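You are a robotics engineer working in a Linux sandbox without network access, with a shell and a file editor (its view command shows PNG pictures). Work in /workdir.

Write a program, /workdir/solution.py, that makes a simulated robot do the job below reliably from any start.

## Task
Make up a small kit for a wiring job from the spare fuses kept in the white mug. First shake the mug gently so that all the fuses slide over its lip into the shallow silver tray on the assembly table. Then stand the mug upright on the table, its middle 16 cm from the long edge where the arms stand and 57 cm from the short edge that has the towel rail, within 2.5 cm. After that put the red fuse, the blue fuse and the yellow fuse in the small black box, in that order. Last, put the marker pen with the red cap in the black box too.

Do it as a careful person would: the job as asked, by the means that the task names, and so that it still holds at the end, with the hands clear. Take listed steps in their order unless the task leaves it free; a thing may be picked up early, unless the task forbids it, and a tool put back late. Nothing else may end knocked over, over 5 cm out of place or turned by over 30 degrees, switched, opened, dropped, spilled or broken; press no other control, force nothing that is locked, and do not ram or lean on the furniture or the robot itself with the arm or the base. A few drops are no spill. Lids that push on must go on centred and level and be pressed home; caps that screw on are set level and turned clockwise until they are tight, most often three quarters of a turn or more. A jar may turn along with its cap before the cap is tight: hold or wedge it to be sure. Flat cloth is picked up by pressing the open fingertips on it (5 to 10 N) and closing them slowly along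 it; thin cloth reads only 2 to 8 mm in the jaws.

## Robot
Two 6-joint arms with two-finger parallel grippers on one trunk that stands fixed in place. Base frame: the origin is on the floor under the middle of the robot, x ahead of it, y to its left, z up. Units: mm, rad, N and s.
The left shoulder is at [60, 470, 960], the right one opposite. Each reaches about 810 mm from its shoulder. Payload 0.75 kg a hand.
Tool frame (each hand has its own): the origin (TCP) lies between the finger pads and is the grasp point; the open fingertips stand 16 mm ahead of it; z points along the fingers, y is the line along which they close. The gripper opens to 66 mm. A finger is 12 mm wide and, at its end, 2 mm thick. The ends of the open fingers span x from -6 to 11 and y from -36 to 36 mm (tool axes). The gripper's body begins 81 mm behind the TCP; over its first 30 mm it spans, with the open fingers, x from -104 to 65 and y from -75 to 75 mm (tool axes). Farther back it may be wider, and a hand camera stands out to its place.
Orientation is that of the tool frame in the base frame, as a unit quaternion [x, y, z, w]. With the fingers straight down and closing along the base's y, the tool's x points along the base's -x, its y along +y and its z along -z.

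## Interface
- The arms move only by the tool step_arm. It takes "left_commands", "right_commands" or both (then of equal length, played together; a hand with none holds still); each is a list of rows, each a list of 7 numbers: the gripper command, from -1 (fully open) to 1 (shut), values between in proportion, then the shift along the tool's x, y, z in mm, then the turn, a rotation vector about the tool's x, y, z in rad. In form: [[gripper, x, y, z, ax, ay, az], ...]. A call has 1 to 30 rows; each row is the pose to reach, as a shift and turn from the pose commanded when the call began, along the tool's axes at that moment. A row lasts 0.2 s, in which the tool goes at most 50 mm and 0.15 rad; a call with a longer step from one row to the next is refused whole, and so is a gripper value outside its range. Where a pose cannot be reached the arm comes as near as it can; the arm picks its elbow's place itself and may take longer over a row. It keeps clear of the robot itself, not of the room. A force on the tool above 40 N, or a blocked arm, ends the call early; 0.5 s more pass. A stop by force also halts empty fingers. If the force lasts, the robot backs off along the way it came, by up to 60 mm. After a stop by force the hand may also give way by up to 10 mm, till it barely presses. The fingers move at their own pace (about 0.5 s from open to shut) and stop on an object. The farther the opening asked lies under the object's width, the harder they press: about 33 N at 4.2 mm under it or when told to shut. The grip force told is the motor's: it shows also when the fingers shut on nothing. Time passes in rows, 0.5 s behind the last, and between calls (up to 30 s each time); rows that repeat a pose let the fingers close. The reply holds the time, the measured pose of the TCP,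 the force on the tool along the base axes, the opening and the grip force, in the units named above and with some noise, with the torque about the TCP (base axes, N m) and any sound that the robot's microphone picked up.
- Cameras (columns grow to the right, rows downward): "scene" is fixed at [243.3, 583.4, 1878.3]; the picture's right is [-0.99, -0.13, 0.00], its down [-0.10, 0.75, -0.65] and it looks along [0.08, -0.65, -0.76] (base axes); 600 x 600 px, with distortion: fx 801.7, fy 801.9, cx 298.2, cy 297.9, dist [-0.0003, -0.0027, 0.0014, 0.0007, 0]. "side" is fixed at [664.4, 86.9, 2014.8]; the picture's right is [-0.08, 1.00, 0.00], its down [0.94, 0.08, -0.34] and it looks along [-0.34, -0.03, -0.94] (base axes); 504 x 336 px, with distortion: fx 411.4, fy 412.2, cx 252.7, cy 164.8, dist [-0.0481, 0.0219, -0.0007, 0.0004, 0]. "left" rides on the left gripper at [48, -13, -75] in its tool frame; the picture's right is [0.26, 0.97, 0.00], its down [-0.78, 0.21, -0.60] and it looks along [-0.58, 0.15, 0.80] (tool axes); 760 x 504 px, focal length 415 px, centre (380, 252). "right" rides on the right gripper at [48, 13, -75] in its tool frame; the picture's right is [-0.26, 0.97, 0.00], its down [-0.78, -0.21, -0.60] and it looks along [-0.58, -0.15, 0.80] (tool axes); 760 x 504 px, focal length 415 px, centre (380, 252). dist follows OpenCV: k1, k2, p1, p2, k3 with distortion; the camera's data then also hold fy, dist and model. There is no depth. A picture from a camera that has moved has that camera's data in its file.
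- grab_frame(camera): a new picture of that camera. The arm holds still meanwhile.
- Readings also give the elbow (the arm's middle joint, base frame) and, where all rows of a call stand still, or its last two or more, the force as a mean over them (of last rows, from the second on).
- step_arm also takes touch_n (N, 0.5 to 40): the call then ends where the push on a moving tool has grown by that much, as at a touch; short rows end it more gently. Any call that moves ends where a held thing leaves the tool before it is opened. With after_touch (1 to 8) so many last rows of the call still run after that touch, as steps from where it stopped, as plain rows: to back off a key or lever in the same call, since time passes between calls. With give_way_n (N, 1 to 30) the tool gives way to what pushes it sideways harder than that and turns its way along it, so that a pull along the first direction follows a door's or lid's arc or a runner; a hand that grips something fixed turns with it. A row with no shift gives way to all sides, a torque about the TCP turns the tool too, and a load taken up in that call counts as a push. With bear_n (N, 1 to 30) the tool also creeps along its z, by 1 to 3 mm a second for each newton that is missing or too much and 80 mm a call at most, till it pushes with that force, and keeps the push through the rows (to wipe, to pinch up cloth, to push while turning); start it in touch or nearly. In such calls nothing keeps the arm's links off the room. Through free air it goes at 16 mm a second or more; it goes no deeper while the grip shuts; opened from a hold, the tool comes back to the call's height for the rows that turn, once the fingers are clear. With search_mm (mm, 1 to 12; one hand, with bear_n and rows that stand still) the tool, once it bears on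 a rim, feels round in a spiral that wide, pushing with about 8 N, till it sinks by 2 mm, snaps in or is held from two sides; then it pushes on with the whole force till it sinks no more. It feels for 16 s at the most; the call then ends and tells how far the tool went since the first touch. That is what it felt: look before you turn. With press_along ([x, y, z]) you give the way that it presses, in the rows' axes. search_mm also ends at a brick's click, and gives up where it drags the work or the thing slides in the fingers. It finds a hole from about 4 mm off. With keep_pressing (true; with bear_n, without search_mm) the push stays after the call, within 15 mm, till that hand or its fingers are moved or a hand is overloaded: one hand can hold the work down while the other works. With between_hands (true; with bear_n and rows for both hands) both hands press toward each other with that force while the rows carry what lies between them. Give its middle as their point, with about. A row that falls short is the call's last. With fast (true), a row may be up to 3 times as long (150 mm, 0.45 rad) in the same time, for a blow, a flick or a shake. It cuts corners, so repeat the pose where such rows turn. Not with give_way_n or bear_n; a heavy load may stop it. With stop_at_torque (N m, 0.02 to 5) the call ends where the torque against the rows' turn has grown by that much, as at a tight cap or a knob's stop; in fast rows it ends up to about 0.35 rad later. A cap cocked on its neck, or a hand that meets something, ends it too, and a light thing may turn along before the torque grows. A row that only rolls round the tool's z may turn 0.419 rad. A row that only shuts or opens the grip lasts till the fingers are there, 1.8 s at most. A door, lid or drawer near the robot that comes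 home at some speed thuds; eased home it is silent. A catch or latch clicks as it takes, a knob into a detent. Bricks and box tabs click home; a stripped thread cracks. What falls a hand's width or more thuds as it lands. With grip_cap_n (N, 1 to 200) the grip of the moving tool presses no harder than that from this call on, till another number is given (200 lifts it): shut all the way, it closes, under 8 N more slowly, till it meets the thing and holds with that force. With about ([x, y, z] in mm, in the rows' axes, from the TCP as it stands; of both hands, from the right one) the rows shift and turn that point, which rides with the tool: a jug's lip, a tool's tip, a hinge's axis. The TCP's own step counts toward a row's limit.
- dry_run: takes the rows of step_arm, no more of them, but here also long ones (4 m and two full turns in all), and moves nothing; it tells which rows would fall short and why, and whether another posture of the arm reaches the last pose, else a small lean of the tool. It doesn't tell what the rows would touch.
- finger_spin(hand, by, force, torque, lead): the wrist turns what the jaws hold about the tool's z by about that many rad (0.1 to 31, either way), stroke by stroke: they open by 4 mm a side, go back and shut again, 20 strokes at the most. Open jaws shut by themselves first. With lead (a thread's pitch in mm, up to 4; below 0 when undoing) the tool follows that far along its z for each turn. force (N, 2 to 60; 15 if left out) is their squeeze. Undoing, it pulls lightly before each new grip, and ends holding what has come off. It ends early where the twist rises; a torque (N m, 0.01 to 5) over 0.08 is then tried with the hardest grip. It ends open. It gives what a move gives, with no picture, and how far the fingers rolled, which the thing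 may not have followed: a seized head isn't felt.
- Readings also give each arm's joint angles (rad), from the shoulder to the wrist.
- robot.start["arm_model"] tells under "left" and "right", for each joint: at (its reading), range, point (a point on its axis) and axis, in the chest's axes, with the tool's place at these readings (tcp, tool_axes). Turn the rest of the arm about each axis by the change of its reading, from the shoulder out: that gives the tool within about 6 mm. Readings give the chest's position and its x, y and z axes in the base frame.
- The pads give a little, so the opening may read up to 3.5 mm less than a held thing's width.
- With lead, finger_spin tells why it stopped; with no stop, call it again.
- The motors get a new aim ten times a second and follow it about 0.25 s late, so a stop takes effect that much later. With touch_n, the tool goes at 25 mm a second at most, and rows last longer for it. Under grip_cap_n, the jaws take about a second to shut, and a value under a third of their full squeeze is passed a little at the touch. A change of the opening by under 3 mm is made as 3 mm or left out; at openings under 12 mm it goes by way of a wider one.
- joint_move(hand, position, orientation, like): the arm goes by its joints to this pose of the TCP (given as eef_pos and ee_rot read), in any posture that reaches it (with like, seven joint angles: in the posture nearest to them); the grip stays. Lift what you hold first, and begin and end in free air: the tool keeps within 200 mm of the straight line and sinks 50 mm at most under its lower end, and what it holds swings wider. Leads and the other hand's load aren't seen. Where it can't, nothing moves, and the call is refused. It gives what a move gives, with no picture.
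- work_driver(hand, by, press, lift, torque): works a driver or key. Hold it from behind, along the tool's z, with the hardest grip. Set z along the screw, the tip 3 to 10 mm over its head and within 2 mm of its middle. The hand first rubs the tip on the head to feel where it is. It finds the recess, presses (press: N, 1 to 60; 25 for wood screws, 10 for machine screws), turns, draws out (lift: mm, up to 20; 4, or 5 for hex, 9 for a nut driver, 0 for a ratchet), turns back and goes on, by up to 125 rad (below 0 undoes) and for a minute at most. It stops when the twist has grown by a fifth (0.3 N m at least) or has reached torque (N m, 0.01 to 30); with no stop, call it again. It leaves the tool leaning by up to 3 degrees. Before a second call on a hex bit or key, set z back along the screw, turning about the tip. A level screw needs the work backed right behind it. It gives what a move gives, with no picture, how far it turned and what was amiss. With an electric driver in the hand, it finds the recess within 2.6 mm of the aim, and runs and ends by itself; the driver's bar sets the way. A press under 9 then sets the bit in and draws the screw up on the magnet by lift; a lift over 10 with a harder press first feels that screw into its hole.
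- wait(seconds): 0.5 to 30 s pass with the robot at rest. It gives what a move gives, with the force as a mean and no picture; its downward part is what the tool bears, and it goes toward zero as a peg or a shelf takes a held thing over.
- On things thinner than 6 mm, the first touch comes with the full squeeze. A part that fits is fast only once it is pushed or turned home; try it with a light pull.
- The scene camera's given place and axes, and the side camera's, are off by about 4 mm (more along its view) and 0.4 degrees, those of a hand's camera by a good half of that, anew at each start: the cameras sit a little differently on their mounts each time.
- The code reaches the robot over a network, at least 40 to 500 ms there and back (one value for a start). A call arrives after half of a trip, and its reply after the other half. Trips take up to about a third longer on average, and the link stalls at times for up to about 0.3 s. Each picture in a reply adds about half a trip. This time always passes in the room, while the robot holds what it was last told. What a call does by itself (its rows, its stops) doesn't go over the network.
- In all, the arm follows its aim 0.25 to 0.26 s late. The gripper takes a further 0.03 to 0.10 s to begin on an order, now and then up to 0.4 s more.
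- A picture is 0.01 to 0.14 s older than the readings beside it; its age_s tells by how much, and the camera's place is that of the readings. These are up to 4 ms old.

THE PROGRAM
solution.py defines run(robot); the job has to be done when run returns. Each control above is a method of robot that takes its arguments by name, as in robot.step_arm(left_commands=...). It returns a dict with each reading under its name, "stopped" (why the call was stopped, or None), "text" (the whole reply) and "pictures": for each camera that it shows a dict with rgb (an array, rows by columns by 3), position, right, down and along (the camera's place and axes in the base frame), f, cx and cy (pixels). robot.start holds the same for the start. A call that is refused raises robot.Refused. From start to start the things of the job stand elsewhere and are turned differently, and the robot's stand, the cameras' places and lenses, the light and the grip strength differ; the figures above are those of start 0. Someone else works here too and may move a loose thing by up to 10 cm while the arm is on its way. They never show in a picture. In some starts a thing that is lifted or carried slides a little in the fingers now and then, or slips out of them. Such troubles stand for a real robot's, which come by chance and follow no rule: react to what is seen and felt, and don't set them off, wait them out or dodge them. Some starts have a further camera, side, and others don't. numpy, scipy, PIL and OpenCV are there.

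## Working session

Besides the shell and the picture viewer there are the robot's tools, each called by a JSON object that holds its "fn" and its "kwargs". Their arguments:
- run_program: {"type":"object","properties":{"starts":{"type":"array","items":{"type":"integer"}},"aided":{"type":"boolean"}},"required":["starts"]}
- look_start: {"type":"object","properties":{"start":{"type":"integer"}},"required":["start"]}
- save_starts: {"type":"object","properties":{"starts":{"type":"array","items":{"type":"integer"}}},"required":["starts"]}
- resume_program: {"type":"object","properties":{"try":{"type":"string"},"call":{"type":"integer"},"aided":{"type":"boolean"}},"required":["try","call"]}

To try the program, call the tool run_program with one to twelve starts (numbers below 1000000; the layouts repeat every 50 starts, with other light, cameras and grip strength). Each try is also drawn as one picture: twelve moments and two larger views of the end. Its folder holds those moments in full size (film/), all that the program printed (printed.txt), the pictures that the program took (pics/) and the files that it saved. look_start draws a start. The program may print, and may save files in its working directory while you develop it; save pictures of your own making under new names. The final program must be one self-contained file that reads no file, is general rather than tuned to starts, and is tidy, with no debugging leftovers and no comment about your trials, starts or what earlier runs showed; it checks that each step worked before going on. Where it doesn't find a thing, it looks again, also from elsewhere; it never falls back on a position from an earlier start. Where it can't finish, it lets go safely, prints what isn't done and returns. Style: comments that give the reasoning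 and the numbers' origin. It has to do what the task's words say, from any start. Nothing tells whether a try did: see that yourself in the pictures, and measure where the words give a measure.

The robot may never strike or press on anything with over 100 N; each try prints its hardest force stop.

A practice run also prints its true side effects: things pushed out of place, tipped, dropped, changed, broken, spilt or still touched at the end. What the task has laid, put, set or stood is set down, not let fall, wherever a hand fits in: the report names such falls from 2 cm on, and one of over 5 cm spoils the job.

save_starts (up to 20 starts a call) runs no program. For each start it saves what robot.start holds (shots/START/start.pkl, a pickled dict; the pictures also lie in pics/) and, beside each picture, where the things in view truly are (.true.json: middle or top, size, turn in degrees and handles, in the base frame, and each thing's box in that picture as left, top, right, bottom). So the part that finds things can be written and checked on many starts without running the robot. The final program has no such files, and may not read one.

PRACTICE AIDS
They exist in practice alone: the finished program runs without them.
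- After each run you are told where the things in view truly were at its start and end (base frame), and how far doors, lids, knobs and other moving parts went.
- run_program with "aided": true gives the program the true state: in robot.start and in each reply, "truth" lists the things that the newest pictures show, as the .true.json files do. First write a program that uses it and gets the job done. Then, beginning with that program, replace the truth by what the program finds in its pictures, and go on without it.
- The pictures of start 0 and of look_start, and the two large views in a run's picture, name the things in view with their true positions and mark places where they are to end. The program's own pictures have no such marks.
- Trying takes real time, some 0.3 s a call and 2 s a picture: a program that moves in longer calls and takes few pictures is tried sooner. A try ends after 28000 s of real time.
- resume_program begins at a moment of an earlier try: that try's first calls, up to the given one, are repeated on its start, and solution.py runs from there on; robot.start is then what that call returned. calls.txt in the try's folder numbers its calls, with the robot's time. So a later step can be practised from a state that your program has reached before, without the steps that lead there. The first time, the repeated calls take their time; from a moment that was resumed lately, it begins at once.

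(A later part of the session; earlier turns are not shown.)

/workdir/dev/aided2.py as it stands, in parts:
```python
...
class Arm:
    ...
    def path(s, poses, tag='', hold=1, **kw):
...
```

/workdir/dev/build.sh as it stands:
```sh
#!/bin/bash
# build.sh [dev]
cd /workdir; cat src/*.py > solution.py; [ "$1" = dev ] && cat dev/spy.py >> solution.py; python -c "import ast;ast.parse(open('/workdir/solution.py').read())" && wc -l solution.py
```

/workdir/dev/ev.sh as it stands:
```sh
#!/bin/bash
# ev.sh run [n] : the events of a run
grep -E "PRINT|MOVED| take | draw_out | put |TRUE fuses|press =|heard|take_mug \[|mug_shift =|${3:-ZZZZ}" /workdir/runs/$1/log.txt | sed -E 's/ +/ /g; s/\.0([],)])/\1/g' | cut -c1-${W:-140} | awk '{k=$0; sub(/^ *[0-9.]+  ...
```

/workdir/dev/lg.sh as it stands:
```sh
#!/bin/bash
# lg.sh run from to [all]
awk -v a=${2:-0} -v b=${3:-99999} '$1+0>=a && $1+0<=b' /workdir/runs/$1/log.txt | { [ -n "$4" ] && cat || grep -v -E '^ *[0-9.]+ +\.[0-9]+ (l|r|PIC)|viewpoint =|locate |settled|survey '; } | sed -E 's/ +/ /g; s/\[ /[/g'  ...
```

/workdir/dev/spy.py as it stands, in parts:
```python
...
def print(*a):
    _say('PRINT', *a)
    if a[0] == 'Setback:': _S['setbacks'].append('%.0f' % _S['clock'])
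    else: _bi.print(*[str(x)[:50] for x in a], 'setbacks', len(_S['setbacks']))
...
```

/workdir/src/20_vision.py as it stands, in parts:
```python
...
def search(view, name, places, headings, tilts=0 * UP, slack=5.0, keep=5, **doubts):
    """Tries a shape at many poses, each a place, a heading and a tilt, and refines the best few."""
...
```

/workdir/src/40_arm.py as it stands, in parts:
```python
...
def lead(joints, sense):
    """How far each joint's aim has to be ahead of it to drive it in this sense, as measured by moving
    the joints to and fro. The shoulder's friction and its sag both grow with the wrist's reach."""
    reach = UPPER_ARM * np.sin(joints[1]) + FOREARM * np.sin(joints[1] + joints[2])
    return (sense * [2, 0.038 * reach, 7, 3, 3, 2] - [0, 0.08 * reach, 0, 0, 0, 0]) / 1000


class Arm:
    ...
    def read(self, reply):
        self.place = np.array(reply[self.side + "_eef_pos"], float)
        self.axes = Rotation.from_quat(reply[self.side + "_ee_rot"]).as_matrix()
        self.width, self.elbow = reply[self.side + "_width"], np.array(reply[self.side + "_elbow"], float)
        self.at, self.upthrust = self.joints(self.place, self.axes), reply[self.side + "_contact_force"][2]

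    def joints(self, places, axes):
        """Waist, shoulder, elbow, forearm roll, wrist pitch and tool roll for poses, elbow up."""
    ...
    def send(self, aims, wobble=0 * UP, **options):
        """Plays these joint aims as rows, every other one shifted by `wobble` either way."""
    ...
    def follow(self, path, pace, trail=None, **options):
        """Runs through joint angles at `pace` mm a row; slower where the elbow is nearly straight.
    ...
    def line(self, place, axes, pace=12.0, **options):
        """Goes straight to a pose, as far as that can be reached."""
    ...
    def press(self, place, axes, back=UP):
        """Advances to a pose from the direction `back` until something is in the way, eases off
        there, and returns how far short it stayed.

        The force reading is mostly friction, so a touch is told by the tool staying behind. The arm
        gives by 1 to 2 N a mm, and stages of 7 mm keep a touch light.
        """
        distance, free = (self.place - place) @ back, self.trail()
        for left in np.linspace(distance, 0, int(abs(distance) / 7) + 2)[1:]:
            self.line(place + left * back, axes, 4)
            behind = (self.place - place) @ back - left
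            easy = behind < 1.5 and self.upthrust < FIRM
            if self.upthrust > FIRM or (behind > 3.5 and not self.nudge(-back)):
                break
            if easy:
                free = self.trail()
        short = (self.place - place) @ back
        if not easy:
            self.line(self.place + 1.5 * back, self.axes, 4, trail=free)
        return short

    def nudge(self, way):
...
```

{"fn": "run_program", "kwargs": {"starts": [49,36,60,128,134,138,117,127,111,140,142,139], "aided": true}}

```text
start 49: the program ran to its end; ended at 488 s after 236 calls; force stops 0; side effects: none; picture: runs/031_start49/film.png
truly, at the start (base frame, mm): mug middle [412.0, 80.0, 967.0], turned -180.0 degrees; parts tray middle [445.0, -61.0, 935.0], turned -25.0 degrees; assembly table top [682.0, -272.0, 920.0], turned -90.0 degrees; fuse middle [432.0, 68.0, 931.0], turned -90.0 degrees; parts tray middle [414.0, -328.0, 947.0], turned -114.0 degrees; fuse middle [432.0, 93.0, 936.0], turned -90.0 degrees; fuse middle [432.0, 95.0, 943.0], turned -98.0 degrees; marker pen middle [303.0, -118.0, 929.0], turned -92.0 degrees; cap tester pump handle middle [656.0, 470.0, 1063.0], turned to -0.0 degrees (shut 0.0, open 35.0); radiator cap middle [570.0, 385.0, 935.0], turned -10.0 degrees; fuel injector middle [575.0, -220.0, 995.0], turned -90.0 degrees; cap tester bleed button middle [634.0, 514.0, 941.0], slid to -0.0 (shut 0.0, open 6.0); spanner middle [575.0, -30.0, 923.0], turned -86.0 degrees
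truly, at the end (base frame, mm): mug middle [410.0, 84.0, 967.0], turned -166.0 degrees; parts tray middle [446.0, -60.0, 935.0], turned -25.0 degrees; assembly table top [682.0, -272.0, 920.0], turned -90.0 degrees; fuse middle [421.0, -319.0, 928.0], turned -51.0 degrees; parts tray middle [416.0, -323.0, 947.0], turned -114.0 degrees; fuse middle [400.0, -351.0, 928.0], turned 68.0 degrees; fuse middle [421.0, -280.0, 928.0], turned -96.0 degrees; marker pen middle [418.0, -322.0, 941.0], turned -69.0 degrees; radiator cap middle [570.0, 385.0, 935.0], turned -10.0 degrees; sponge middle [585.0, -450.0, 936.0]; cap tester pump handle middle [656.0, 470.0, 1063.0], turned to -0.0 degrees (shut 0.0, open 35.0); cap tester bleed button middle [634.0, 514.0, 941.0], slid to -0.0 (shut 0.0, open 6.0); fuel injector middle [575.0, -220.0, 995.0], turned -90.0 degrees; piston middle [670.0, -330.0, 972.0], turned -70.0 degrees
truly, parts that move: cap tester pump handle turns from 0 (shut) to 35 (open) degrees: -0 at the start, -0 to -0 on the way, -0 at the end; cap tester bleed button slides from 0 (shut) to 6 (open) mm: -0 at the start, -0 to -0 on the way, -0 at the end; ring filer crank turns from 0 (shut) to 360 (open) degrees: 0 at the start, 0 to 0 on the way, 0 at the end
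All done. setbacks 0
RESULT mug axis [-1.6  7.6] cpu 134 setbacks 0

start 36: the program ran to its end; ended at 556 s after 267 calls; force stops 0; side effects: none; picture: runs/031_start36/film.png
truly, at the start (base frame, mm): mug middle [362.0, 180.0, 967.0], turned -180.0 degrees; parts tray middle [395.0, 5.0, 935.0], turned 102.0 degrees; assembly table top [632.0, -173.0, 920.0], turned -90.0 degrees; fuse middle [382.0, 168.0, 931.0], turned -90.0 degrees; parts tray middle [403.0, -304.0, 947.0], turned -15.0 degrees; fuse middle [382.0, 193.0, 936.0], turned -90.0 degrees; fuse middle [382.0, 195.0, 943.0], turned -98.0 degrees; marker pen middle [253.0, -123.0, 929.0], turned 121.0 degrees; sponge middle [535.0, -350.0, 936.0]; spanner middle [525.0, 70.0, 923.0], turned -86.0 degrees; radiator cap middle [520.0, 485.0, 935.0], turned -10.0 degrees; test port plug middle [650.0, 125.0, 973.0], turned -90.0 degrees; fitted oil filter middle [650.0, 40.0, 1028.0], turned -90.0 degrees; piston middle [620.0, -230.0, 972.0], turned -70.0 degrees
truly, at the end (base frame, mm): mug middle [366.0, 178.0, 967.0], turned 180.0 degrees; parts tray middle [396.0, 6.0, 935.0], turned 102.0 degrees; assembly table top [632.0, -173.0, 920.0], turned -90.0 degrees; fuse middle [403.0, -299.0, 928.0], turned -13.0 degrees; parts tray middle [402.0, -307.0, 947.0], turned -15.0 degrees; fuse middle [396.0, -332.0, 928.0], turned 75.0 degrees; fuse middle [438.0, -302.0, 928.0], turned 88.0 degrees; marker pen middle [398.0, -305.0, 941.0], turned 123.0 degrees; radiator cap middle [520.0, 485.0, 935.0], turned -10.0 degrees; cap tester pump handle middle [606.0, 570.0, 1063.0], turned to -0.0 degrees (shut 0.0, open 35.0); sponge middle [535.0, -350.0, 936.0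]; cap tester bleed button middle [584.0, 614.0, 941.0], slid to -0.0 (shut 0.0, open 6.0); radiator cap middle [670.0, 485.0, 935.0], turned 10.0 degrees; piston middle [620.0, -230.0, 972.0], turned -70.0 degrees
truly, parts that move: cap tester pump handle turns from 0 (shut) to 35 (open) degrees: -0 at the start, -0 to -0 on the way, -0 at the end; cap tester bleed button slides from 0 (shut) to 6 (open) mm: -0 at the start, -0 to -0 on the way, -0 at the end; ring filer crank turns from 0 (shut) to 360 (open) degrees: 0 at the start, 0 to 0 on the way, 0 at the end
All done. setbacks 0
RESULT mug axis [ 5. -2.] cpu 141 setbacks 0

start 60: the program ran to its end; ended at 555 s after 263 calls; force stops 0; side effects: none; picture: runs/031_start60/film.png
truly, at the start (base frame, mm): mug middle [412.0, 130.0, 967.0], turned -180.0 degrees; parts tray middle [452.0, -9.0, 935.0], turned 94.0 degrees; assembly table top [682.0, -223.0, 920.0], turned -90.0 degrees; fuse middle [432.0, 118.0, 931.0], turned -90.0 degrees; parts tray middle [441.0, -285.0, 947.0], turned 124.0 degrees; fuse middle [432.0, 145.0, 943.0], turned -98.0 degrees; marker pen middle [297.0, 14.0, 929.0], turned 86.0 degrees; radiator cap middle [570.0, 435.0, 935.0], turned -10.0 degrees; sponge middle [585.0, -400.0, 936.0]; cap tester pump handle middle [656.0, 520.0, 1063.0], turned to -0.0 degrees (shut 0.0, open 35.0); cap tester bleed button middle [634.0, 564.0, 941.0], slid to -0.0 (shut 0.0, open 6.0); fuel injector middle [575.0, -170.0, 995.0], turned -90.0 degrees
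truly, at the end (base frame, mm): mug middle [419.0, 113.0, 967.0], turned -167.0 degrees; parts tray middle [451.0, -8.0, 935.0], turned 94.0 degrees; assembly table top [682.0, -223.0, 920.0], turned -90.0 degrees; fuse middle [453.0, -273.0, 928.0], turned -49.0 degrees; parts tray middle [443.0, -284.0, 947.0], turned 125.0 degrees; fuse middle [460.0, -315.0, 928.0], turned -140.0 degrees; fuse middle [417.0, -251.0, 928.0], turned 131.0 degrees; marker pen middle [440.0, -283.0, 942.0], turned 82.0 degrees; radiator cap middle [570.0, 435.0, 935.0], turned -10.0 degrees; sponge middle [585.0, -400.0, 936.0]; fuel injector middle [575.0, -170.0, 995.0], turned -90.0 degrees
truly, parts that move: cap tester pump handle turns from 0 (shut) to 35 (open) degrees: -0 at the start, -0 to -0 on the way, -0 at the end; cap tester bleed button slides from 0 (shut) to 6 (open) mm: -0 at the start, -0 to -0 on the way, -0 at the end; ring filer crank turns from 0 (shut) to 360 (open) degrees: 0 at the start, 0 to 0 on the way, 0 at the end
All done. setbacks 0
RESULT mug axis [  7.5 -12.7] cpu 159 setbacks 0

start 128: the program ran to its end; ended at 553 s after 239 calls; force stops 0; side effects: none; picture: runs/031_start128/film.png
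truly, at the start (base frame, mm): mug middle [462.0, 130.0, 967.0], turned -180.0 degrees; parts tray middle [507.0, -15.0, 935.0], turned -72.0 degrees; assembly table top [732.0, -223.0, 920.0], turned -90.0 degrees; fuse middle [482.0, 118.0, 931.0], turned -90.0 degrees; parts tray middle [485.0, -349.0, 947.0], turned 79.0 degrees; fuse middle [482.0, 145.0, 943.0], turned -98.0 degrees; marker pen middle [358.0, -117.0, 929.0], turned 65.0 degrees; radiator cap middle [620.0, 435.0, 935.0], turned -10.0 degrees; sponge middle [635.0, -400.0, 936.0]; cap tester pump handle middle [706.0, 520.0, 1063.0], turned to -0.0 degrees (shut 0.0, open 35.0)
truly, at the end (base frame, mm): mug middle [467.0, 125.0, 967.0], turned -165.0 degrees; parts tray middle [507.0, -18.0, 935.0], turned -70.0 degrees; assembly table top [732.0, -223.0, 920.0], turned -90.0 degrees; fuse middle [523.0, -324.0, 928.0], turned 77.0 degrees; parts tray middle [486.0, -349.0, 947.0], turned 80.0 degrees; fuse middle [485.0, -359.0, 928.0], turned -177.0 degrees; fuse middle [485.0, -322.0, 928.0], turned -54.0 degrees; marker pen middle [489.0, -342.0, 941.0], turned 126.0 degrees; radiator cap middle [620.0, 435.0, 935.0], turned -10.0 degrees; sponge middle [635.0, -400.0, 936.0]; cap tester pump handle middle [706.0, 520.0, 1063.0], turned to -0.0 degrees (shut 0.0, open 35.0)
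truly, parts that move: cap tester pump handle turns from 0 (shut) to 35 (open) degrees: -0 at the start, -0 to -0 on the way, -0 at the end; cap tester bleed button slides from 0 (shut) to 6 (open) mm: -0 at the start, -0 to -0 on the way, -0 at the end; ring filer crank turns from 0 (shut) to 360 (open) degrees: 0 at the start, 0 to 0 on the way, 0 at the end
All done. setbacks 0
RESULT mug axis [ 5.4 -0.1] cpu 137 setbacks 0

start 134: the program ran to its end; ended at 929 s after 409 calls; force stops 0; side effects: none; picture: runs/031_start134/film.png
truly, at the start (base frame, mm): mug middle [562.0, 180.0, 967.0], turned -180.0 degrees; parts tray middle [567.0, 22.0, 935.0], turned -76.0 degrees; assembly table top [832.0, -173.0, 920.0], turned -90.0 degrees; fuse middle [582.0, 168.0, 931.0], turned -90.0 degrees; parts tray middle [581.0, -200.0, 947.0], turned -83.0 degrees; fuse middle [582.0, 193.0, 936.0], turned -90.0 degrees; fuse middle [582.0, 195.0, 943.0], turned -98.0 degrees; marker pen middle [450.0, -45.0, 929.0], turned 75.0 degrees
truly, at the end (base frame, mm): mug middle [569.0, 175.0, 967.0], turned -176.0 degrees; parts tray middle [557.0, -1.0, 935.0], turned -77.0 degrees; assembly table top [832.0, -173.0, 920.0], turned -90.0 degrees; fuse middle [617.0, -198.0, 928.0], turned -83.0 degrees; parts tray middle [582.0, -200.0, 947.0], turned -83.0 degrees; fuse middle [590.0, -201.0, 932.0], turned -173.0 degrees; fuse middle [557.0, -208.0, 928.0], turned -83.0 degrees; marker pen middle [570.0, -199.0, 942.0], turned 61.0 degrees
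truly, parts that move: cap tester pump handle turns from 0 (shut) to 35 (open) degrees: -0 at the start, -0 to -0 on the way, -0 at the end; cap tester bleed button slides from 0 (shut) to 6 (open) mm: -0 at the start, -0 to -0 on the way, -0 at the end; ring filer crank turns from 0 (shut) to 360 (open) degrees: 0 at the start, 0 to 0 on the way, 0 at the end
All done. setbacks 1
RESULT mug axis [ 8.  -3.7] cpu 249 setbacks 1

start 138: the program ran to its end; ended at 731 s after 337 calls; force stops 0; side effects: none; picture: runs/031_start138/film.png
truly, at the start (base frame, mm): mug middle [462.0, 180.0, 967.0], turned -180.0 degrees; parts tray middle [535.0, 3.0, 935.0], turned -89.0 degrees; assembly table top [732.0, -173.0, 920.0], turned -90.0 degrees; fuse middle [482.0, 168.0, 931.0], turned -90.0 degrees; parts tray middle [421.0, -217.0, 947.0], turned -17.0 degrees; fuse middle [482.0, 193.0, 936.0], turned -90.0 degrees; fuse middle [482.0, 195.0, 943.0], turned -98.0 degrees; marker pen middle [357.0, 12.0, 929.0], turned 82.0 degrees; sponge middle [635.0, -350.0, 936.0]; spanner middle [625.0, 70.0, 923.0], turned -86.0 degrees
truly, at the end (base frame, mm): mug middle [467.0, 173.0, 967.0], turned -175.0 degrees; parts tray middle [539.0, 4.0, 935.0], turned -88.0 degrees; assembly table top [732.0, -173.0, 920.0], turned -90.0 degrees; fuse middle [426.0, -201.0, 928.0], turned -135.0 degrees; parts tray middle [424.0, -215.0, 947.0], turned -17.0 degrees; fuse middle [459.0, -222.0, 928.0], turned -123.0 degrees; fuse middle [417.0, -240.0, 928.0], turned -28.0 degrees; marker pen middle [426.0, -221.0, 941.0], turned -58.0 degrees; radiator cap middle [620.0, 485.0, 935.0], turned -10.0 degrees; sponge middle [635.0, -350.0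, 936.0]; cap tester pump handle middle [706.0, 570.0, 1063.0], turned to -0.0 degrees (shut 0.0, open 35.0)
truly, parts that move: cap tester pump handle turns from 0 (shut) to 35 (open) degrees: -0 at the start, -0 to -0 on the way, -0 at the end; cap tester bleed button slides from 0 (shut) to 6 (open) mm: -0 at the start, -0 to -0 on the way, -0 at the end; ring filer crank turns from 0 (shut) to 360 (open) degrees: 0 at the start, 0 to 0 on the way, 0 at the end
All done. setbacks 1
RESULT mug axis [ 5.9 -5.3] cpu 190 setbacks 1

start 117: the program ran to its end; ended at 713 s after 291 calls; force stops 0; side effects: fuse was dropped, not set down; fuse was let fall 9 cm into its place; picture: runs/031_start117/film.png
truly, at the start (base frame, mm): mug middle [512.0, 130.0, 967.0], turned -180.0 degrees; parts tray middle [558.0, -14.0, 935.0], turned 175.0 degrees; assembly table top [783.0, -223.0, 920.0], turned -90.0 degrees; fuse middle [532.0, 118.0, 931.0], turned -90.0 degrees; parts tray middle [451.0, -207.0, 947.0], turned -31.0 degrees; fuse middle [532.0, 143.0, 936.0], turned -90.0 degrees; fuse middle [532.0, 145.0, 943.0], turned -98.0 degrees; marker pen middle [410.0, -23.0, 929.0], turned -71.0 degrees; sponge middle [685.0, -400.0, 936.0]
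truly, at the end (base frame, mm): mug middle [516.0, 125.0, 967.0], turned -161.0 degrees; parts tray middle [558.0, -13.0, 935.0], turned 174.0 degrees; assembly table top [783.0, -223.0, 920.0], turned -90.0 degrees; fuse middle [458.0, -213.0, 928.0], turned 7.0 degrees; parts tray middle [447.0, -209.0, 947.0], turned -33.0 degrees; fuse middle [429.0, -177.0, 928.0], turned 36.0 degrees; fuse middle [476.0, -186.0, 933.0], turned -129.0 degrees; marker pen middle [447.0, -207.0, 941.0], turned -77.0 degrees; radiator cap middle [670.0, 435.0, 935.0], turned -10.0 degrees; sponge middle [685.0, -400.0, 936.0]
truly, parts that move: cap tester pump handle turns from 0 (shut) to 35 (open) degrees: -0 at the start, -0 to -0 on the way, -0 at the end; cap tester bleed button slides from 0 (shut) to 6 (open) mm: -0 at the start, -0 to -0 on the way, -0 at the end; ring filer crank turns from 0 (shut) to 360 (open) degrees: 0 at the start, 0 to 0 on the way, 0 at the end
All done. setbacks 4
RESULT mug axis [3.  1.2] cpu 180 setbacks 4

start 127: the program ran to its end; ended at 644 s after 319 calls; force stops 0; side effects: none; picture: runs/031_start127/film.png
truly, at the start (base frame, mm): mug middle [412.0, 230.0, 967.0], turned -180.0 degrees; parts tray middle [467.0, 59.0, 935.0], turned 79.0 degrees; assembly table top [682.0, -123.0, 920.0], turned -90.0 degrees; fuse middle [432.0, 218.0, 931.0], turned -90.0 degrees; parts tray middle [380.0, -161.0, 947.0], turned -147.0 degrees; fuse middle [432.0, 243.0, 936.0], turned -90.0 degrees; fuse middle [432.0, 245.0, 943.0], turned -98.0 degrees; marker pen middle [306.0, 60.0, 929.0], turned 51.0 degrees; sponge middle [585.0, -300.0, 936.0]; spanner middle [575.0, 120.0, 923.0], turned -86.0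 degrees
truly, at the end (base frame, mm): mug middle [405.0, 236.0, 967.0], turned -161.0 degrees; parts tray middle [464.0, 58.0, 935.0], turned 78.0 degrees; assembly table top [682.0, -123.0, 920.0], turned -90.0 degrees; fuse middle [374.0, -161.0, 928.0], turned 113.0 degrees; parts tray middle [381.0, -161.0, 947.0], turned -148.0 degrees; fuse middle [418.0, -158.0, 928.0], turned -80.0 degrees; fuse middle [380.0, -191.0, 932.0], turned 7.0 degrees; marker pen middle [385.0, -163.0, 946.0], turned 77.0 degrees; radiator cap middle [570.0, 535.0, 935.0], turned -10.0 degrees; sponge middle [585.0, -300.0, 936.0]
truly, parts that move: cap tester pump handle turns from 0 (shut) to 35 (open) degrees: -0 at the start, -0 to -0 on the way, -0 at the end; cap tester bleed button slides from 0 (shut) to 6 (open) mm: -0 at the start, -0 to -0 on the way, -0 at the end; ring filer crank turns from 0 (shut) to 360 (open) degrees: 0 at the start, 0 to 0 on the way, 0 at the end
All done. setbacks 0
RESULT mug axis [-7.  12.2] cpu 163 setbacks 0

start 111: the program ran to its end; ended at 687 s after 279 calls; force stops 0; side effects: none; picture: runs/031_start111/film.png
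truly, at the start (base frame, mm): mug middle [412.0, 230.0, 967.0], turned -180.0 degrees; parts tray middle [435.0, 66.0, 935.0], turned 82.0 degrees; assembly table top [682.0, -123.0, 920.0], turned -90.0 degrees; fuse middle [432.0, 218.0, 931.0], turned -90.0 degrees; parts tray middle [388.0, -123.0, 947.0], turned 12.0 degrees; fuse middle [432.0, 245.0, 943.0], turned -98.0 degrees; marker pen middle [303.0, 51.0, 929.0], turned -120.0 degrees; sponge middle [585.0, -300.0, 936.0]; spanner middle [575.0, 120.0, 923.0], turned -86.0 degrees
truly, at the end (base frame, mm): mug middle [418.0, 229.0, 967.0], turned -173.0 degrees; parts tray middle [435.0, 65.0, 935.0], turned 82.0 degrees; assembly table top [682.0, -123.0, 920.0], turned -90.0 degrees; fuse middle [384.0, -119.0, 928.0], turned 94.0 degrees; parts tray middle [386.0, -123.0, 947.0], turned 13.0 degrees; fuse middle [423.0, -120.0, 928.0], turned 5.0 degrees; fuse middle [350.0, -101.0, 928.0], turned -129.0 degrees; marker pen middle [384.0, -129.0, 941.0], turned -127.0 degrees; radiator cap middle [570.0, 535.0, 935.0], turned -10.0 degrees; sponge middle [585.0, -300.0, 936.0]; cap tester pump handle middle [656.0, 620.0, 1063.0], turned to -0.0 degrees (shut 0.0, open 35.0); cap tester bleed button middle [634.0, 664.0, 941.0], slid to -0.0 (shut 0.0, open 6.0)
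truly, parts that move: cap tester pump handle turns from 0 (shut) to 35 (open) degrees: -0 at the start, -0 to -0 on the way, -0 at the end; cap tester bleed button slides from 0 (shut) to 6 (open) mm: -0 at the start, -0 to -0 on the way, -0 at the end; ring filer crank turns from 0 (shut) to 360 (open) degrees: 0 at the start, 0 to 0 on the way, 0 at the end
All done. setbacks 0
RESULT mug axis [6.9 1.3] cpu 173 setbacks 0

start 140: the program ran to its end; ended at 688 s after 309 calls; force stops 0; side effects: none; picture: runs/031_start140/film.png
truly, at the start (base frame, mm): mug middle [412.0, 230.0, 967.0], turned -180.0 degrees; parts tray middle [474.0, 60.0, 935.0], turned 87.0 degrees; assembly table top [682.0, -123.0, 920.0], turned -90.0 degrees; fuse middle [432.0, 218.0, 931.0], turned -90.0 degrees; parts tray middle [414.0, -179.0, 947.0], turned -111.0 degrees; fuse middle [432.0, 243.0, 936.0], turned -90.0 degrees; fuse middle [432.0, 245.0, 943.0], turned -98.0 degrees; marker pen middle [306.0, 77.0, 929.0], turned -123.0 degrees; sponge middle [585.0, -300.0, 936.0]; spanner middle [575.0, 120.0, 923.0], turned -86.0 degrees; radiator cap middle [570.0, 535.0, 935.0], turned -10.0 degrees
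truly, at the end (base frame, mm): mug middle [417.0, 223.0, 967.0], turned -168.0 degrees; parts tray middle [472.0, 60.0, 935.0], turned 89.0 degrees; assembly table top [682.0, -123.0, 920.0], turned -90.0 degrees; fuse middle [415.0, -173.0, 928.0], turned -21.0 degrees; parts tray middle [414.0, -179.0, 947.0], turned -112.0 degrees; fuse middle [430.0, -208.0, 928.0], turned -154.0 degrees; fuse middle [420.0, -141.0, 932.0], turned 160.0 degrees; marker pen middle [418.0, -178.0, 941.0], turned -152.0 degrees; radiator cap middle [570.0, 535.0, 935.0], turned -10.0 degrees; sponge middle [585.0, -300.0, 936.0]; cap tester bleed button middle [634.0, 664.0, 941.0], slid to -0.0 (shut 0.0, open 6.0)
truly, parts that move: cap tester pump handle turns from 0 (shut) to 35 (open) degrees: -0 at the start, -0 to -0 on the way, -0 at the end; cap tester bleed button slides from 0 (shut) to 6 (open) mm: -0 at the start, -0 to -0 on the way, -0 at the end; ring filer crank turns from 0 (shut) to 360 (open) degrees: 0 at the start, 0 to 0 on the way, 0 at the end
All done. setbacks 0
RESULT mug axis [ 5.6 -3. ] cpu 189 setbacks 0

start 142: the program ran to its end; ended at 494 s after 236 calls; force stops 0; side effects: none; picture: runs/031_start142/film.png
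truly, at the start (base frame, mm): mug middle [462.0, 80.0, 967.0], turned -180.0 degrees; parts tray middle [489.0, -76.0, 935.0], turned -166.0 degrees; assembly table top [732.0, -272.0, 920.0], turned -90.0 degrees; fuse middle [482.0, 68.0, 931.0], turned -90.0 degrees; parts tray middle [458.0, -358.0, 947.0], turned -127.0 degrees; fuse middle [482.0, 93.0, 936.0], turned -90.0 degrees; fuse middle [482.0, 95.0, 943.0], turned -98.0 degrees; marker pen middle [346.0, -151.0, 929.0], turned -70.0 degrees; radiator cap middle [620.0, 385.0, 935.0], turned -10.0 degrees; sponge middle [635.0, -450.0, 936.0]; cap tester pump handle middle [706.0, 470.0, 1063.0], turned to -0.0 degrees (shut 0.0, open 35.0); cap tester bleed button middle [684.0, 514.0, 941.0], slid to -0.0 (shut 0.0, open 6.0); fuel injector middle [625.0, -220.0, 995.0], turned -90.0 degrees
truly, at the end (base frame, mm): mug middle [465.0, 68.0, 967.0], turned -165.0 degrees; parts tray middle [488.0, -76.0, 935.0], turned -166.0 degrees; assembly table top [732.0, -272.0, 920.0], turned -90.0 degrees; fuse middle [459.0, -351.0, 928.0], turned 98.0 degrees; parts tray middle [452.0, -354.0, 947.0], turned -124.0 degrees; fuse middle [433.0, -383.0, 928.0], turned 135.0 degrees; fuse middle [447.0, -316.0, 928.0], turned -179.0 degrees; marker pen middle [450.0, -350.0, 941.0], turned -168.0 degrees; radiator cap middle [620.0, 385.0, 935.0], turned -10.0 degrees; sponge middle [635.0, -450.0, 936.0]; fuel injector middle [625.0, -220.0, 995.0], turned -90.0 degrees
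truly, parts that move: cap tester pump handle turns from 0 (shut) to 35 (open) degrees: -0 at the start, -0 to -0 on the way, -0 at the end; cap tester bleed button slides from 0 (shut) to 6 (open) mm: -0 at the start, -0 to -0 on the way, -0 at the end; ring filer crank turns from 0 (shut) to 360 (open) degrees: 0 at the start, 0 to 0 on the way, 0 at the end
All done. setbacks 0
RESULT mug axis [ 3.4 -8.1] cpu 134 setbacks 0

start 139: the program ran to its end; ended at 505 s after 238 calls; force stops 0; side effects: none; picture: runs/031_start139/film.png
truly, at the start (base frame, mm): mug middle [412.0, 80.0, 967.0], turned -180.0 degrees; parts tray middle [430.0, -90.0, 935.0], turned -90.0 degrees; assembly table top [682.0, -272.0, 920.0], turned -90.0 degrees; fuse middle [432.0, 68.0, 931.0], turned -90.0 degrees; parts tray middle [386.0, -358.0, 947.0], turned 134.0 degrees; fuse middle [432.0, 95.0, 943.0], turned -98.0 degrees; marker pen middle [335.0, -83.0, 929.0], turned 79.0 degrees; radiator cap middle [570.0, 385.0, 935.0], turned -10.0 degrees; sponge middle [585.0, -450.0, 936.0]; cap tester pump handle middle [656.0, 470.0, 1063.0], turned to -0.0 degrees (shut 0.0, open 35.0); cap tester bleed button middle [634.0, 514.0, 941.0], slid to -0.0 (shut 0.0, open 6.0); fuel injector middle [575.0, -220.0, 995.0], turned -90.0 degrees; piston middle [670.0, -330.0, 972.0], turned -70.0 degrees
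truly, at the end (base frame, mm): mug middle [414.0, 80.0, 967.0], turned 164.0 degrees; parts tray middle [432.0, -90.0, 935.0], turned -91.0 degrees; assembly table top [682.0, -272.0, 920.0], turned -90.0 degrees; fuse middle [388.0, -356.0, 928.0], turned -141.0 degrees; parts tray middle [390.0, -358.0, 947.0], turned 134.0 degrees; fuse middle [430.0, -355.0, 928.0], turned -23.0 degrees; fuse middle [400.0, -395.0, 928.0], turned -172.0 degrees; marker pen middle [398.0, -358.0, 940.0], turned 94.0 degrees; radiator cap middle [570.0, 385.0, 935.0], turned -10.0 degrees; sponge middle [585.0, -450.0, 936.0]; fuel injector middle [575.0, -220.0, 995.0], turned -90.0 degrees; piston middle [670.0, -330.0, 972.0], turned -70.0 degrees
truly, parts that move: cap tester pump handle turns from 0 (shut) to 35 (open) degrees: -0 at the start, -0 to -0 on the way, -0 at the end; cap tester bleed button slides from 0 (shut) to 6 (open) mm: -0 at the start, -0 to -0 on the way, -0 at the end; ring filer crank turns from 0 (shut) to 360 (open) degrees: 0 at the start, 0 to 0 on the way, 0 at the end
All done. setbacks 0
RESULT mug axis [ 2.3 -6.2] cpu 134 setbacks 0
```

```bash
cd /workdir; W=190 dev/ev.sh 031_start117 60; grep -l leant runs/031*/log.txt; grep -h PRINT runs/031_start134/log.txt runs/031_start138/log.txt
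```

```text
 19.2 mug_shift = [-0. 0.2 0. ] 
 19.2 take_mug [-0. 0.2 0. ]
 51.4 press = -0.6 | off [ 0.1 -0.2 -0.8]
 117.2 press = 9.5 | off [2.2 0.3 9.5]
 133.0 TRUE fuses [([534, -33, 928], -3, 180), ([514, 21, 928], 1, 0), ([592, -23, 928], -118, 0)]
 147.2 mug_shift = [-2.5 -0.4 0. ] 
 158.8 take right red fuse Plan(8.1 at [531.4 -46. 933.9] h 82 p 50 open 45)
 185.9 take right red fuse Plan(2.3 at [530.7 -41.5 941.5] h 81 p 50 open 45)
 212.2 press = 11.3 | off [-0.5 2.8 11.4]
 212.2 PRINT Setback: a finger landed beside the red fuse on something else
 225.5 TRUE fuses [([534, -34, 928], -3, 180), ([514, 19, 928], 1, 0), ([592, -24, 928], -118, 0)]
 230.0 take right red fuse Plan(4.5 at [537. -46.9 939. ] h 76 p 60 open 45)
 271.0 press = 3.8 | off [2.6 2. 6.7]
 279.0 put right box
 283.7 .110 r 3 [ 455. -204.1 1053. ] F [-6. -4. -4.] w 3.0 0.0 J [ 33 117 153] stopped in row 1 (right hand): the held thing left the tool; ['heard: thud']
 283.7 PRINT Setback: the right arm was stopped: stopped in row 1 (right hand): the held thing left the tool; the commanded pose is now the measured one
 293.7 TRUE fuses [([462, -210, 928], 7, 0), ([514, 19, 928], 1, 0), ([592, -24, 928], -118, 0)]
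 315.3 take right blue fuse Plan(8.8 at [520. 8.3 935.9] h -266 p 40 open 37)
 343.1 press = 17.3 | off [ 2.7 1. 24.4]
 343.1 PRINT Setback: a finger landed beside the blue fuse on something else
 375.0 take right blue fuse Plan(8.9 at [518.9 9.9 932.5] h -267 p 40 open 37)
 401.7 press = 3.4 | off [0.8 0.6 4.8]
 409.3 put right box
 438.2 press = 3.1 | off [ 1.4 -1.1 3. ]
 451.9 TRUE fuses [([462, -210, 928], 8, 0), ([431, -176, 928], 36, 0), ([590, -24, 928], -119, 0)]
 466.9 take right yellow fuse Plan(3.6 at [583.5 -38.2 937.9] h 58 p 50 open 48)
 501.2 press = 4.5 | off [0.8 3.8 8.5]
 509.4 put right box
 543.6 press = 2.6 | off [1.9 2.1 3.4]
 555.4 TRUE fuses [([461, -210, 928], 8, 0), ([431, -175, 928], 36, 0), ([478, -185, 933], -129, 22)]
 580.2 take right pen Plan(0.7 at [418.5 -35.9 938.4] h -256 p 60 open 34)
 592.4 MOVED pen [410, -23, 929] -71.0 -> [423, 50, 929] -68.0 0
 592.4 PRINT Setback: the pen isn't where it was
 621.4 take right pen Plan(2.7 at [429.3 33. 940.4] h -259 p 50 open 34)
 642.4 press = 0.9 | off [ 0.4 -0.3 0.9]
 650.6 put right box
 678.0 press = 1.0 | off [-0.2 0. 1. ]
 691.2 MOVED box [451, -207, 947] -31.0 -> [447, -209, 947] -33.0 0
 691.2 TRUE fuses [([458, -213, 928], 7, 0), ([429, -177, 928], 36, 0), ([476, -186, 933], -129, 20)]
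 706.2 mug_shift = [-2.6 -0.4 0. ] 
 712.4 PRINT All done.
 712.4 PRINT RESULT mug axis [3. 1.2] cpu 180
 240.6  PRINT Setback: a finger landed on the tray's rim
 928.9  PRINT All done.
 928.9  PRINT RESULT mug axis [ 8.  -3.7] cpu 249
 432.1  PRINT Setback: the fingers didn't close on the yellow fuse alone
 730.7  PRINT All done.
 730.7  PRINT RESULT mug axis [ 5.9 -5.3] cpu 190
```

```bash
cd /workdir && W=200 dev/lg.sh 031_start117 225 286 all | sed -E 's/ +/ /g'; grep -h -B1 -A6 "held thing left" runs/0[12]*/log.txt runs/030*/log.txt | grep -E "held thing left the tool;" | grep -v PRINT | cut -c1-150 | sed -E 's/ +/ /g'
```

```text
 225.5 .88 r 4 [411.2 -238.8 1088.5] F [0. -0. -8.] w 66.1 0.2 J [31 107 187] 
 225.5 .89 PIC right
 225.5 #34 search box [453.3 -214.6 916.1] h 144 tilt [-1.9 -1.6] q 0.89 seen 0.77 ERR [2.3 -7.6 -3.4] yaw -5.4 ttilt 0 0.7s
 225.5 find_fuse red fuse None
 225.5 find_fuse blue fuse None
 225.5 find_fuse yellow fuse None
 225.5 fuses_in = 
 225.5 TRUE fuses [([534.0, -34.0, 928.0], -3.0, 180), ([514.0, 19.0, 928.0], 1.0, 0), ([592.0, -24.0, 928.0], -118.0, 0)]
 225.5 fetch_fuse red fuse
 225.5 fuses_in tray
 225.5 locate right tray
 225.5 viewpoint = Plan(5.9 at [465. -56.9 1050.8] h -1 p 66 open 66) 
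 230.0 .90 r 10 [466.2 -57.4 1046.3] F [-17. -16. -8.] w 66.1 0.0 J [53 90 131] 
 230.0 .91 PIC right
 230.0 #35 search tray [560.9 -27. 917.3] h 171 tilt [-0. 1.8] q 0.90 seen 0.78 ERR [2.9 -12. -2.7] yaw -4.0 ttilt 0 0.8s
 230.0 #36 find_fuse red fuse [536.5 -48.6 925.1] h 353 tilt [-0.5 -1. ] q 0.94 seen 0.84 ERR [3.3 -8.7 -3. ] yaw -4.0 ttilt 180 3.0s
 230.0 #37 find_fuse blue fuse [520.7 18.4 926.7] h 177 tilt [1.9 0.7] q 0.92 seen 0.84 ERR [6.4 -6.6 -1.5] yaw -3.6 ttilt 0 2.6s
 230.0 #38 find_fuse yellow fuse [599.9 -40.3 926.9] h 60 tilt [1.6 1. ] q 0.91 seen 0.84 ERR [2.7 -13.3 -0.9] yaw -2.2 ttilt 0 2.8s
 230.0 fuses_in = red fuse blue fuse yellow fuse 
 230.0 TRUE fuses [([534.0, -34.0, 928.0], -3.0, 180), ([514.0, 19.0, 928.0], 1.0, 0), ([592.0, -24.0, 928.0], -118.0, 0)]
 230.0 get_at red fuse red fuse blue fuse yellow fuse
 230.0 grasp = Plan(4.5 at [537. -46.9 939. ] h 76 p 60 open 45) 
 230.0 fingertip = Plan(4.2 at [527.1 -44.3 945.8] h 26 p 55 open 0) 
 230.0 grasp = Plan(85.2 at [530.7 -40.3 934.6] h -235 p 50 open 45) 
 230.0 fingertip = Plan(122.6 at [534.2 -38. 945. ] h -62 p 45 open 0) 
 230.0 take right red fuse Plan(4.5 at [537. -46.9 939. ] h 76 p 60 open 45)
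 230.0 steer right red fuse Plan(4.5 at [537. -46.9 939. ] h 76 p 60 open 45) 70 30
 247.2 .92 r 12 [529.9 -84.8 1015.4] F [-7. -3. 0.] w 66.1 0.0 J [69 76 134] 
 249.1 .93 r 4 [530.5 -84.7 1015.2] F [-24. -14. -8.] w 44.8 0.0 J [70 75 134] 
 250.8 .94 r 4 [530.8 -78.3 1000.3] F [-2. -2. 4.] w 44.8 0.0 J [71 78 129] 
 250.8 .95 PIC right
 250.8 #39 refine red fuse [535.2 -45.2 924.7] h 354 tilt [0.2 0.4] q 0.90 seen 0.65 ERR [1.9 -5.3 -3.3] yaw -3.3 ttilt 180 0.8s
 254.8 .96 r 7 [535.9 -49.5 968.9] F [-20. -14. -5.] w 44.8 0.2 J [83 67 128] 
 254.8 .97 PIC right
 254.8 #40 refine red fuse [533.8 -43.5 924.9] h 353 tilt [0.3 1. ] q 0.83 seen 0.70 ERR [0.6 -3.6 -3.1] yaw -4.2 ttilt 180 0.8s
 254.8 steer = [534.2 -41.8 938.8] [] 
 258.0 .98 r 4 [534.2 -42.1 961.9] F [-14. -10. -1.] w 44.8 0.0 J [85 65 127] 
 260.9 .99 r 10 [533.1 -42. 954.5] F [8. 6. -3.] w 44.8 0.1 J [85 67 126] 
 262.3 .100 r 3 [533.1 -41.3 949.2] F [29. 21. 3.] w 44.8 0.0 J [83 72 121] 
 265.2 .101 r 10 [533.7 -41.7 942.2] F [-9. -5. 2.] w 44.8 0.1 J [84 73 120] 
 266.6 .102 r 3 [535.1 -40.9 941.4] F [-15. -11. 0.] w 44.8 0.0 J [84 74 119] 
 267.9 .103 r 2 [535. -40.8 941.3] F [0. 1. 7.] w 44.8 0.3 J [84 74 119] 
 269.2 .104 r 2 [535.5 -40. 940.6] F [6. 6. 10.] w 44.8 0.1 J [84 74 118] 
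 271.0 .105 r 5 [536.8 -39.8 943.5] F [-3. -0. 2.] w 44.8 0.1 J [85 71 120] 
 271.0 press = 3.8 | off [2.6 2. 6.7]
 274.1 .106 r 6 [537.2 -39.5 945.1] F [-9. -5. 1.] w 28.1 12.8 J [85 70 121] 
 276.1 .107 r 6 [538.4 -40.2 964.2] F [-25. -18. -6.] w 28.1 12.5 J [86 63 126] 
 279.0 .108 r 10 [527.3 -73. 1000.2] F [21. 15. 2.] w 28.1 12.8 J [72 77 130] 
 279.0 box_up = False 
 279.0 box_up red fuse
 279.0 put right box
 279.0 drop = Plan(1.5 at [454.6 -204.5 948.3] h -267 p 75 open 36) 
 279.0 steer right box Plan(1.5 at [454.6 -204.5 948.3] h -267 p 75 open 36) 91.0 65.0
 282.7 .109 r 11 [455.6 -202.7 1053.9] F [18. 11. 4.] w 26.6 0.1 J [33 117 153] 
 283.7 .110 r 3 [455. -204.1 1053. ] F [-6. -4. -4.] w 3.0 0.0 J [33 117 153] stopped in row 1 (right hand): the held thing left the tool; ['heard: thud']
 283.7 PRINT Setback: the right arm was stopped: stopped in row 1 (right hand): the held thing left the tool; the commanded pose is now the measured one
 283.7 recover 
 285.4 .111 l 4 [297.6 473. 1162.8] F [1. 0. 0.] w 33.4 0.1 J [-35 158 190] 
 609.6 .260 r 12 [365.3 0.9 950.3] F [5. 8. 4.] w 0.0 18.7 stopped in row 3 (right hand): the held thing left the tool; the commanded pose is no
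 241.0 .122 l 11 [ 523. -64. 1077.4] F [-1. 0. -2.] w 0.0 16.1 stopped in row 5 (left hand): the held thing left the tool; the commanded pose i
 937.7 .528 l 5 [ 566.5 12.7 1076.1] F [-2. 1. -1.] w 0.0 21.4 stopped in row 4 (left hand): the held thing left the tool; the commanded pose is
 529.3 .254 r 6 [456.3 -38.7 953.9] F [5. 3. 2.] w 0.0 17.4 J [ 51 134 85] stopped in row 6 (right hand): the held thing left the tool; 
 263.9 .119 l 15 [ 543.8 126.1 1018.8] F [-1. -0. 1.] w 0.0 18.7 J [ 36 140 62] stopped in row 12 (left hand): the held thing left the tool; 
 343.9 .160 r 8 [ 482.1 -89. 1009.4] F [-6. -3. -2.] w 0.0 10.7 J [ 67 92 146] stopped in row 8 (right hand): the held thing left the tool; 
```

```bash
cd /workdir/dev && cat > t_rise.py <<'EOF'
import glob,re,sys,numpy as np
np.set_printoptions(precision=1,suppress=True,linewidth=200)
A=[]
for f in sorted(sum([glob.glob('/workdir/runs/%s_start*/log.txt'%p) for p in sys.argv[1:]],[])):
    L=open(f).read().split('\n')
    for i,l in enumerate(L):
        m=re.search(r' take (\w+) (\w+ fuse) Plan\(\S+ at .* p (\d+)',l)
        if not m: continue
        j=i+1; Z=[]; goal=None; res=None; ez=None
        while j<len(L) and not re.search(r'Setback| take |box_up',L[j]):
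            e=re.search(r'refine \w+ fuse .*ERR \[([^\]]+)\].*ttilt (\d+)',L[j])
            if e: ez=float(e.group(1).split()[2]); tt=int(e.group(2))
            s=re.search(r'steer = \[([^\]]+)\]',L[j])
            if s: goal=np.array(s.group(1).split(),float)
            r=re.search(r'\.\d+ [rl] \d+ \[([^\]]+)\] F \[([^\]]+)\] w (\S+) \S+ J \[([^\]]+)\]',L[j])
            if r and goal is not None:
                Z.append((float(r.group(1).split()[2])-goal[2],float(r.group(2).split()[2]),float(r.group(3)),float(r.group(4).split()[1])))
                if res is not None: break
            p=re.search(r'press = (\S+)',L[j])
            if p: res=float(p.group(1))
            j+=1
        if res is not None and res<=9 and len(Z)>2:
            Z=np.array(Z); A.append((Z[:-1,0].min(),Z[-2,0],Z[-1,0],Z[-1,3],int(m.group(3)),Z[:-1,1].max(),Z[-1,1]))
            if Z[-1,0]>3.5: print(f.split('/')[-2],l.split()[0],'min %.1f eased %.1f closed %.1f elbow %d pitch %d Fmax %d Fend %d'%A[-1],'w',Z[-1,2],tt)
A=np.array(A); print(len(A)); print(np.percentile(A[:,:3],[5,25,50,75,90,100],axis=0).T)
t=A[:,1]-A[:,0]>0.2; print('eased',t.sum(),np.percentile((A[:,1]-A[:,0])[t],[10,50,90,100]),'closing rise',np.percentile((A[:,2]-A[:,1])[t],[10,50,90,100]),np.percentile((A[:,2]-A[:,1])[~t],[10,50,90,100]))
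EOF
python t_rise.py 028 030 031
```

```text
028_start41 231.0 min 0.5 eased 3.7 closed 4.7 elbow 86 pitch 70 Fmax 8 Fend 0 w 28.1 180
028_start42 217.3 min 0.6 eased 5.1 closed 5.4 elbow 88 pitch 60 Fmax 11 Fend 2 w 28.1 180
028_start42 309.9 min 0.7 eased 5.2 closed 5.2 elbow 100 pitch 50 Fmax 5 Fend 0 w 28.1 180
028_start42 368.1 min 1.7 eased 5.5 closed 5.5 elbow 109 pitch 60 Fmax 6 Fend 0 w 28.1 180
028_start43 207.3 min 5.2 eased 5.5 closed 4.7 elbow 97 pitch 75 Fmax 21 Fend 0 w 29.2 17
028_start43 414.5 min 1.3 eased 7.3 closed 8.3 elbow 90 pitch 70 Fmax 6 Fend -1 w 28.1 180
028_start44 451.5 min 5.8 eased 7.0 closed 8.7 elbow 126 pitch 80 Fmax 20 Fend 0 w 28.5 180
028_start52 531.0 min 3.0 eased 7.8 closed 8.2 elbow 112 pitch 60 Fmax 14 Fend 0 w 31.2 0
030_start36 612.4 min 3.2 eased 4.3 closed 4.0 elbow 116 pitch 70 Fmax 13 Fend 2 w 31.7 19
030_start42 273.3 min 1.2 eased 5.2 closed 5.7 elbow 94 pitch 70 Fmax 10 Fend 0 w 31.1 0
030_start44 231.1 min 5.8 eased 6.8 closed 7.5 elbow 158 pitch 60 Fmax 19 Fend 0 w 0.0 180
030_start44 289.1 min 0.9 eased 4.2 closed 4.5 elbow 107 pitch 60 Fmax 7 Fend 0 w 28.1 180
030_start49 188.5 min 0.8 eased 3.4 closed 3.7 elbow 122 pitch 70 Fmax 6 Fend 0 w 28.3 180
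030_start49 365.5 min 1.3 eased 4.8 closed 4.8 elbow 115 pitch 70 Fmax 8 Fend 1 w 31.1 180
030_start53 298.4 min 1.2 eased 2.9 closed 5.2 elbow 83 pitch 50 Fmax 5 Fend 0 w 31.4 0
030_start54 243.5 min 1.2 eased 2.4 closed 4.3 elbow 119 pitch 70 Fmax 6 Fend 0 w 28.1 180
030_start55 471.4 min 1.8 eased 3.8 closed 3.8 elbow 121 pitch 70 Fmax 15 Fend 2 w 31.5 0
030_start58 354.8 min 5.3 eased 6.1 closed 6.2 elbow 96 pitch 70 Fmax 17 Fend 0 w 28.6 0
030_start60 371.8 min 0.5 eased 5.4 closed 6.2 elbow 124 pitch 90 Fmax 11 Fend 1 w 28.1 180
030_start61 396.6 min 1.9 eased 5.9 closed 8.4 elbow 77 pitch 60 Fmax 6 Fend -1 w 28.4 0
031_start117 230.0 min 1.8 eased 4.7 closed 6.3 elbow 70 pitch 60 Fmax 10 Fend 1 w 28.1 180
031_start117 466.9 min 2.5 eased 6.5 closed 6.5 elbow 72 pitch 50 Fmax 12 Fend 0 w 31.2 0
031_start127 357.2 min 0.4 eased 2.8 closed 3.7 elbow 91 pitch 60 Fmax 3 Fend 4 w 28.1 0
031_start128 155.1 min 1.1 eased 3.8 closed 9.1 elbow 82 pitch 50 Fmax 2 Fend -7 w 31.1 0
031_start128 257.3 min 3.7 eased 4.3 closed 4.8 elbow 96 pitch 60 Fmax 8 Fend -1 w 30.6 180
031_start134 329.0 min 4.2 eased 4.8 closed 5.7 elbow 103 pitch 50 Fmax 14 Fend 0 w 28.0 180
031_start134 516.7 min 4.5 eased 6.5 closed 6.6 elbow 96 pitch 40 Fmax 15 Fend 1 w 28.0 0
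031_start138 153.1 min 5.5 eased 6.4 closed 6.4 elbow 92 pitch 47 Fmax 12 Fend 0 w 28.0 22
031_start138 304.1 min 1.5 eased 3.7 closed 7.0 elbow 76 pitch 60 Fmax 5 Fend 0 w 29.8 0
031_start138 398.9 min 3.4 eased 3.7 closed 3.7 elbow 85 pitch 60 Fmax 14 Fend 1 w 35.6 0
031_start36 200.7 min 1.4 eased 3.6 closed 4.5 elbow 102 pitch 70 Fmax 8 Fend 0 w 28.1 180
031_start36 286.6 min 0.2 eased 5.7 closed 6.0 elbow 113 pitch 60 Fmax 6 Fend 0 w 31.3 165
031_start60 192.9 min 3.3 eased 4.7 closed 4.6 elbow 116 pitch 70 Fmax 14 Fend 1 w 28.1 180
117
[[-1.7  0.   0.8  1.5  2.7  5.8]
 [-1.7  0.2  1.8  3.7  5.4  7.8]
 [-2.9  0.6  2.3  3.8  6.2  9.1]]
eased 78 [0.3 1.1 4.  6. ] closing rise [-0.1  0.2  1.6  5.3] [-1.9 -0.2  0.6  1.4]
```

```bash
cd /workdir && python - <<'EOF'
import sys
sys.path.insert(0,'/workdir/dev'); from ed import *
sub(A,'''        short = (self.place - place) @ back
        if not easy:
            self.line(self.place + 1.5 * back, self.axes, 4, trail=free)
        return short
''','''        short, sense, clear = (self.place - place) @ back, self.sense, self.joints(self.place + 1.5 * back, self.axes)
        if not easy:    # Backing off may overshoot by 5 mm, so the spot is then aimed at from above again.
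            self.follow([clear], 4, trail=free)
            self.sense = sense
            self.send(np.tile(clear + lead(clear, sense) + free, (3, 1)))
        return short
''')
EOF
dev/build.sh dev; cat dev/resume.py | head -40; grep -n "" runs/031_start117/calls.txt | sed -n 84,92p | cut -c1-100
```

```text
1618 solution.py

# ---- resume helper
def _pseudo(robot, g):
    class P: arms = []
    _S['job'] = P
    r = robot.wait(seconds=0.5); st = dict(r); st['pictures'] = {}
    for c in ('scene', 'left', 'right'):
        x = robot.grab_frame(camera=c); st['pictures'][c] = x['pictures'][c]
        if 'truth' in x: _truth(x['truth']); st['truth'] = x['truth']
    st.setdefault('chest position', robot.start.get('chest position'))
    p = P(); p.start = st; p.Refused = robot.Refused; p.step_arm = robot.step_arm; p.grab_frame = robot.grab_frame
    return p
def _fuses(job):
    job.robot.grab_frame(camera='scene'); return [(o['centre'], o['yaw'], o['tilt']) for o in _S['T']['fuses']]
84:84 215.7 s step_arm
85:85 218.4 s step_arm
86:86 220.9 s step_arm
87:87 223.7 s step_arm
88:88 225.5 s step_arm
89:89 225.8 s grab_frame
90:90 230.0 s step_arm
91:91 230.4 s grab_frame
92:92 247.2 s step_arm
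```

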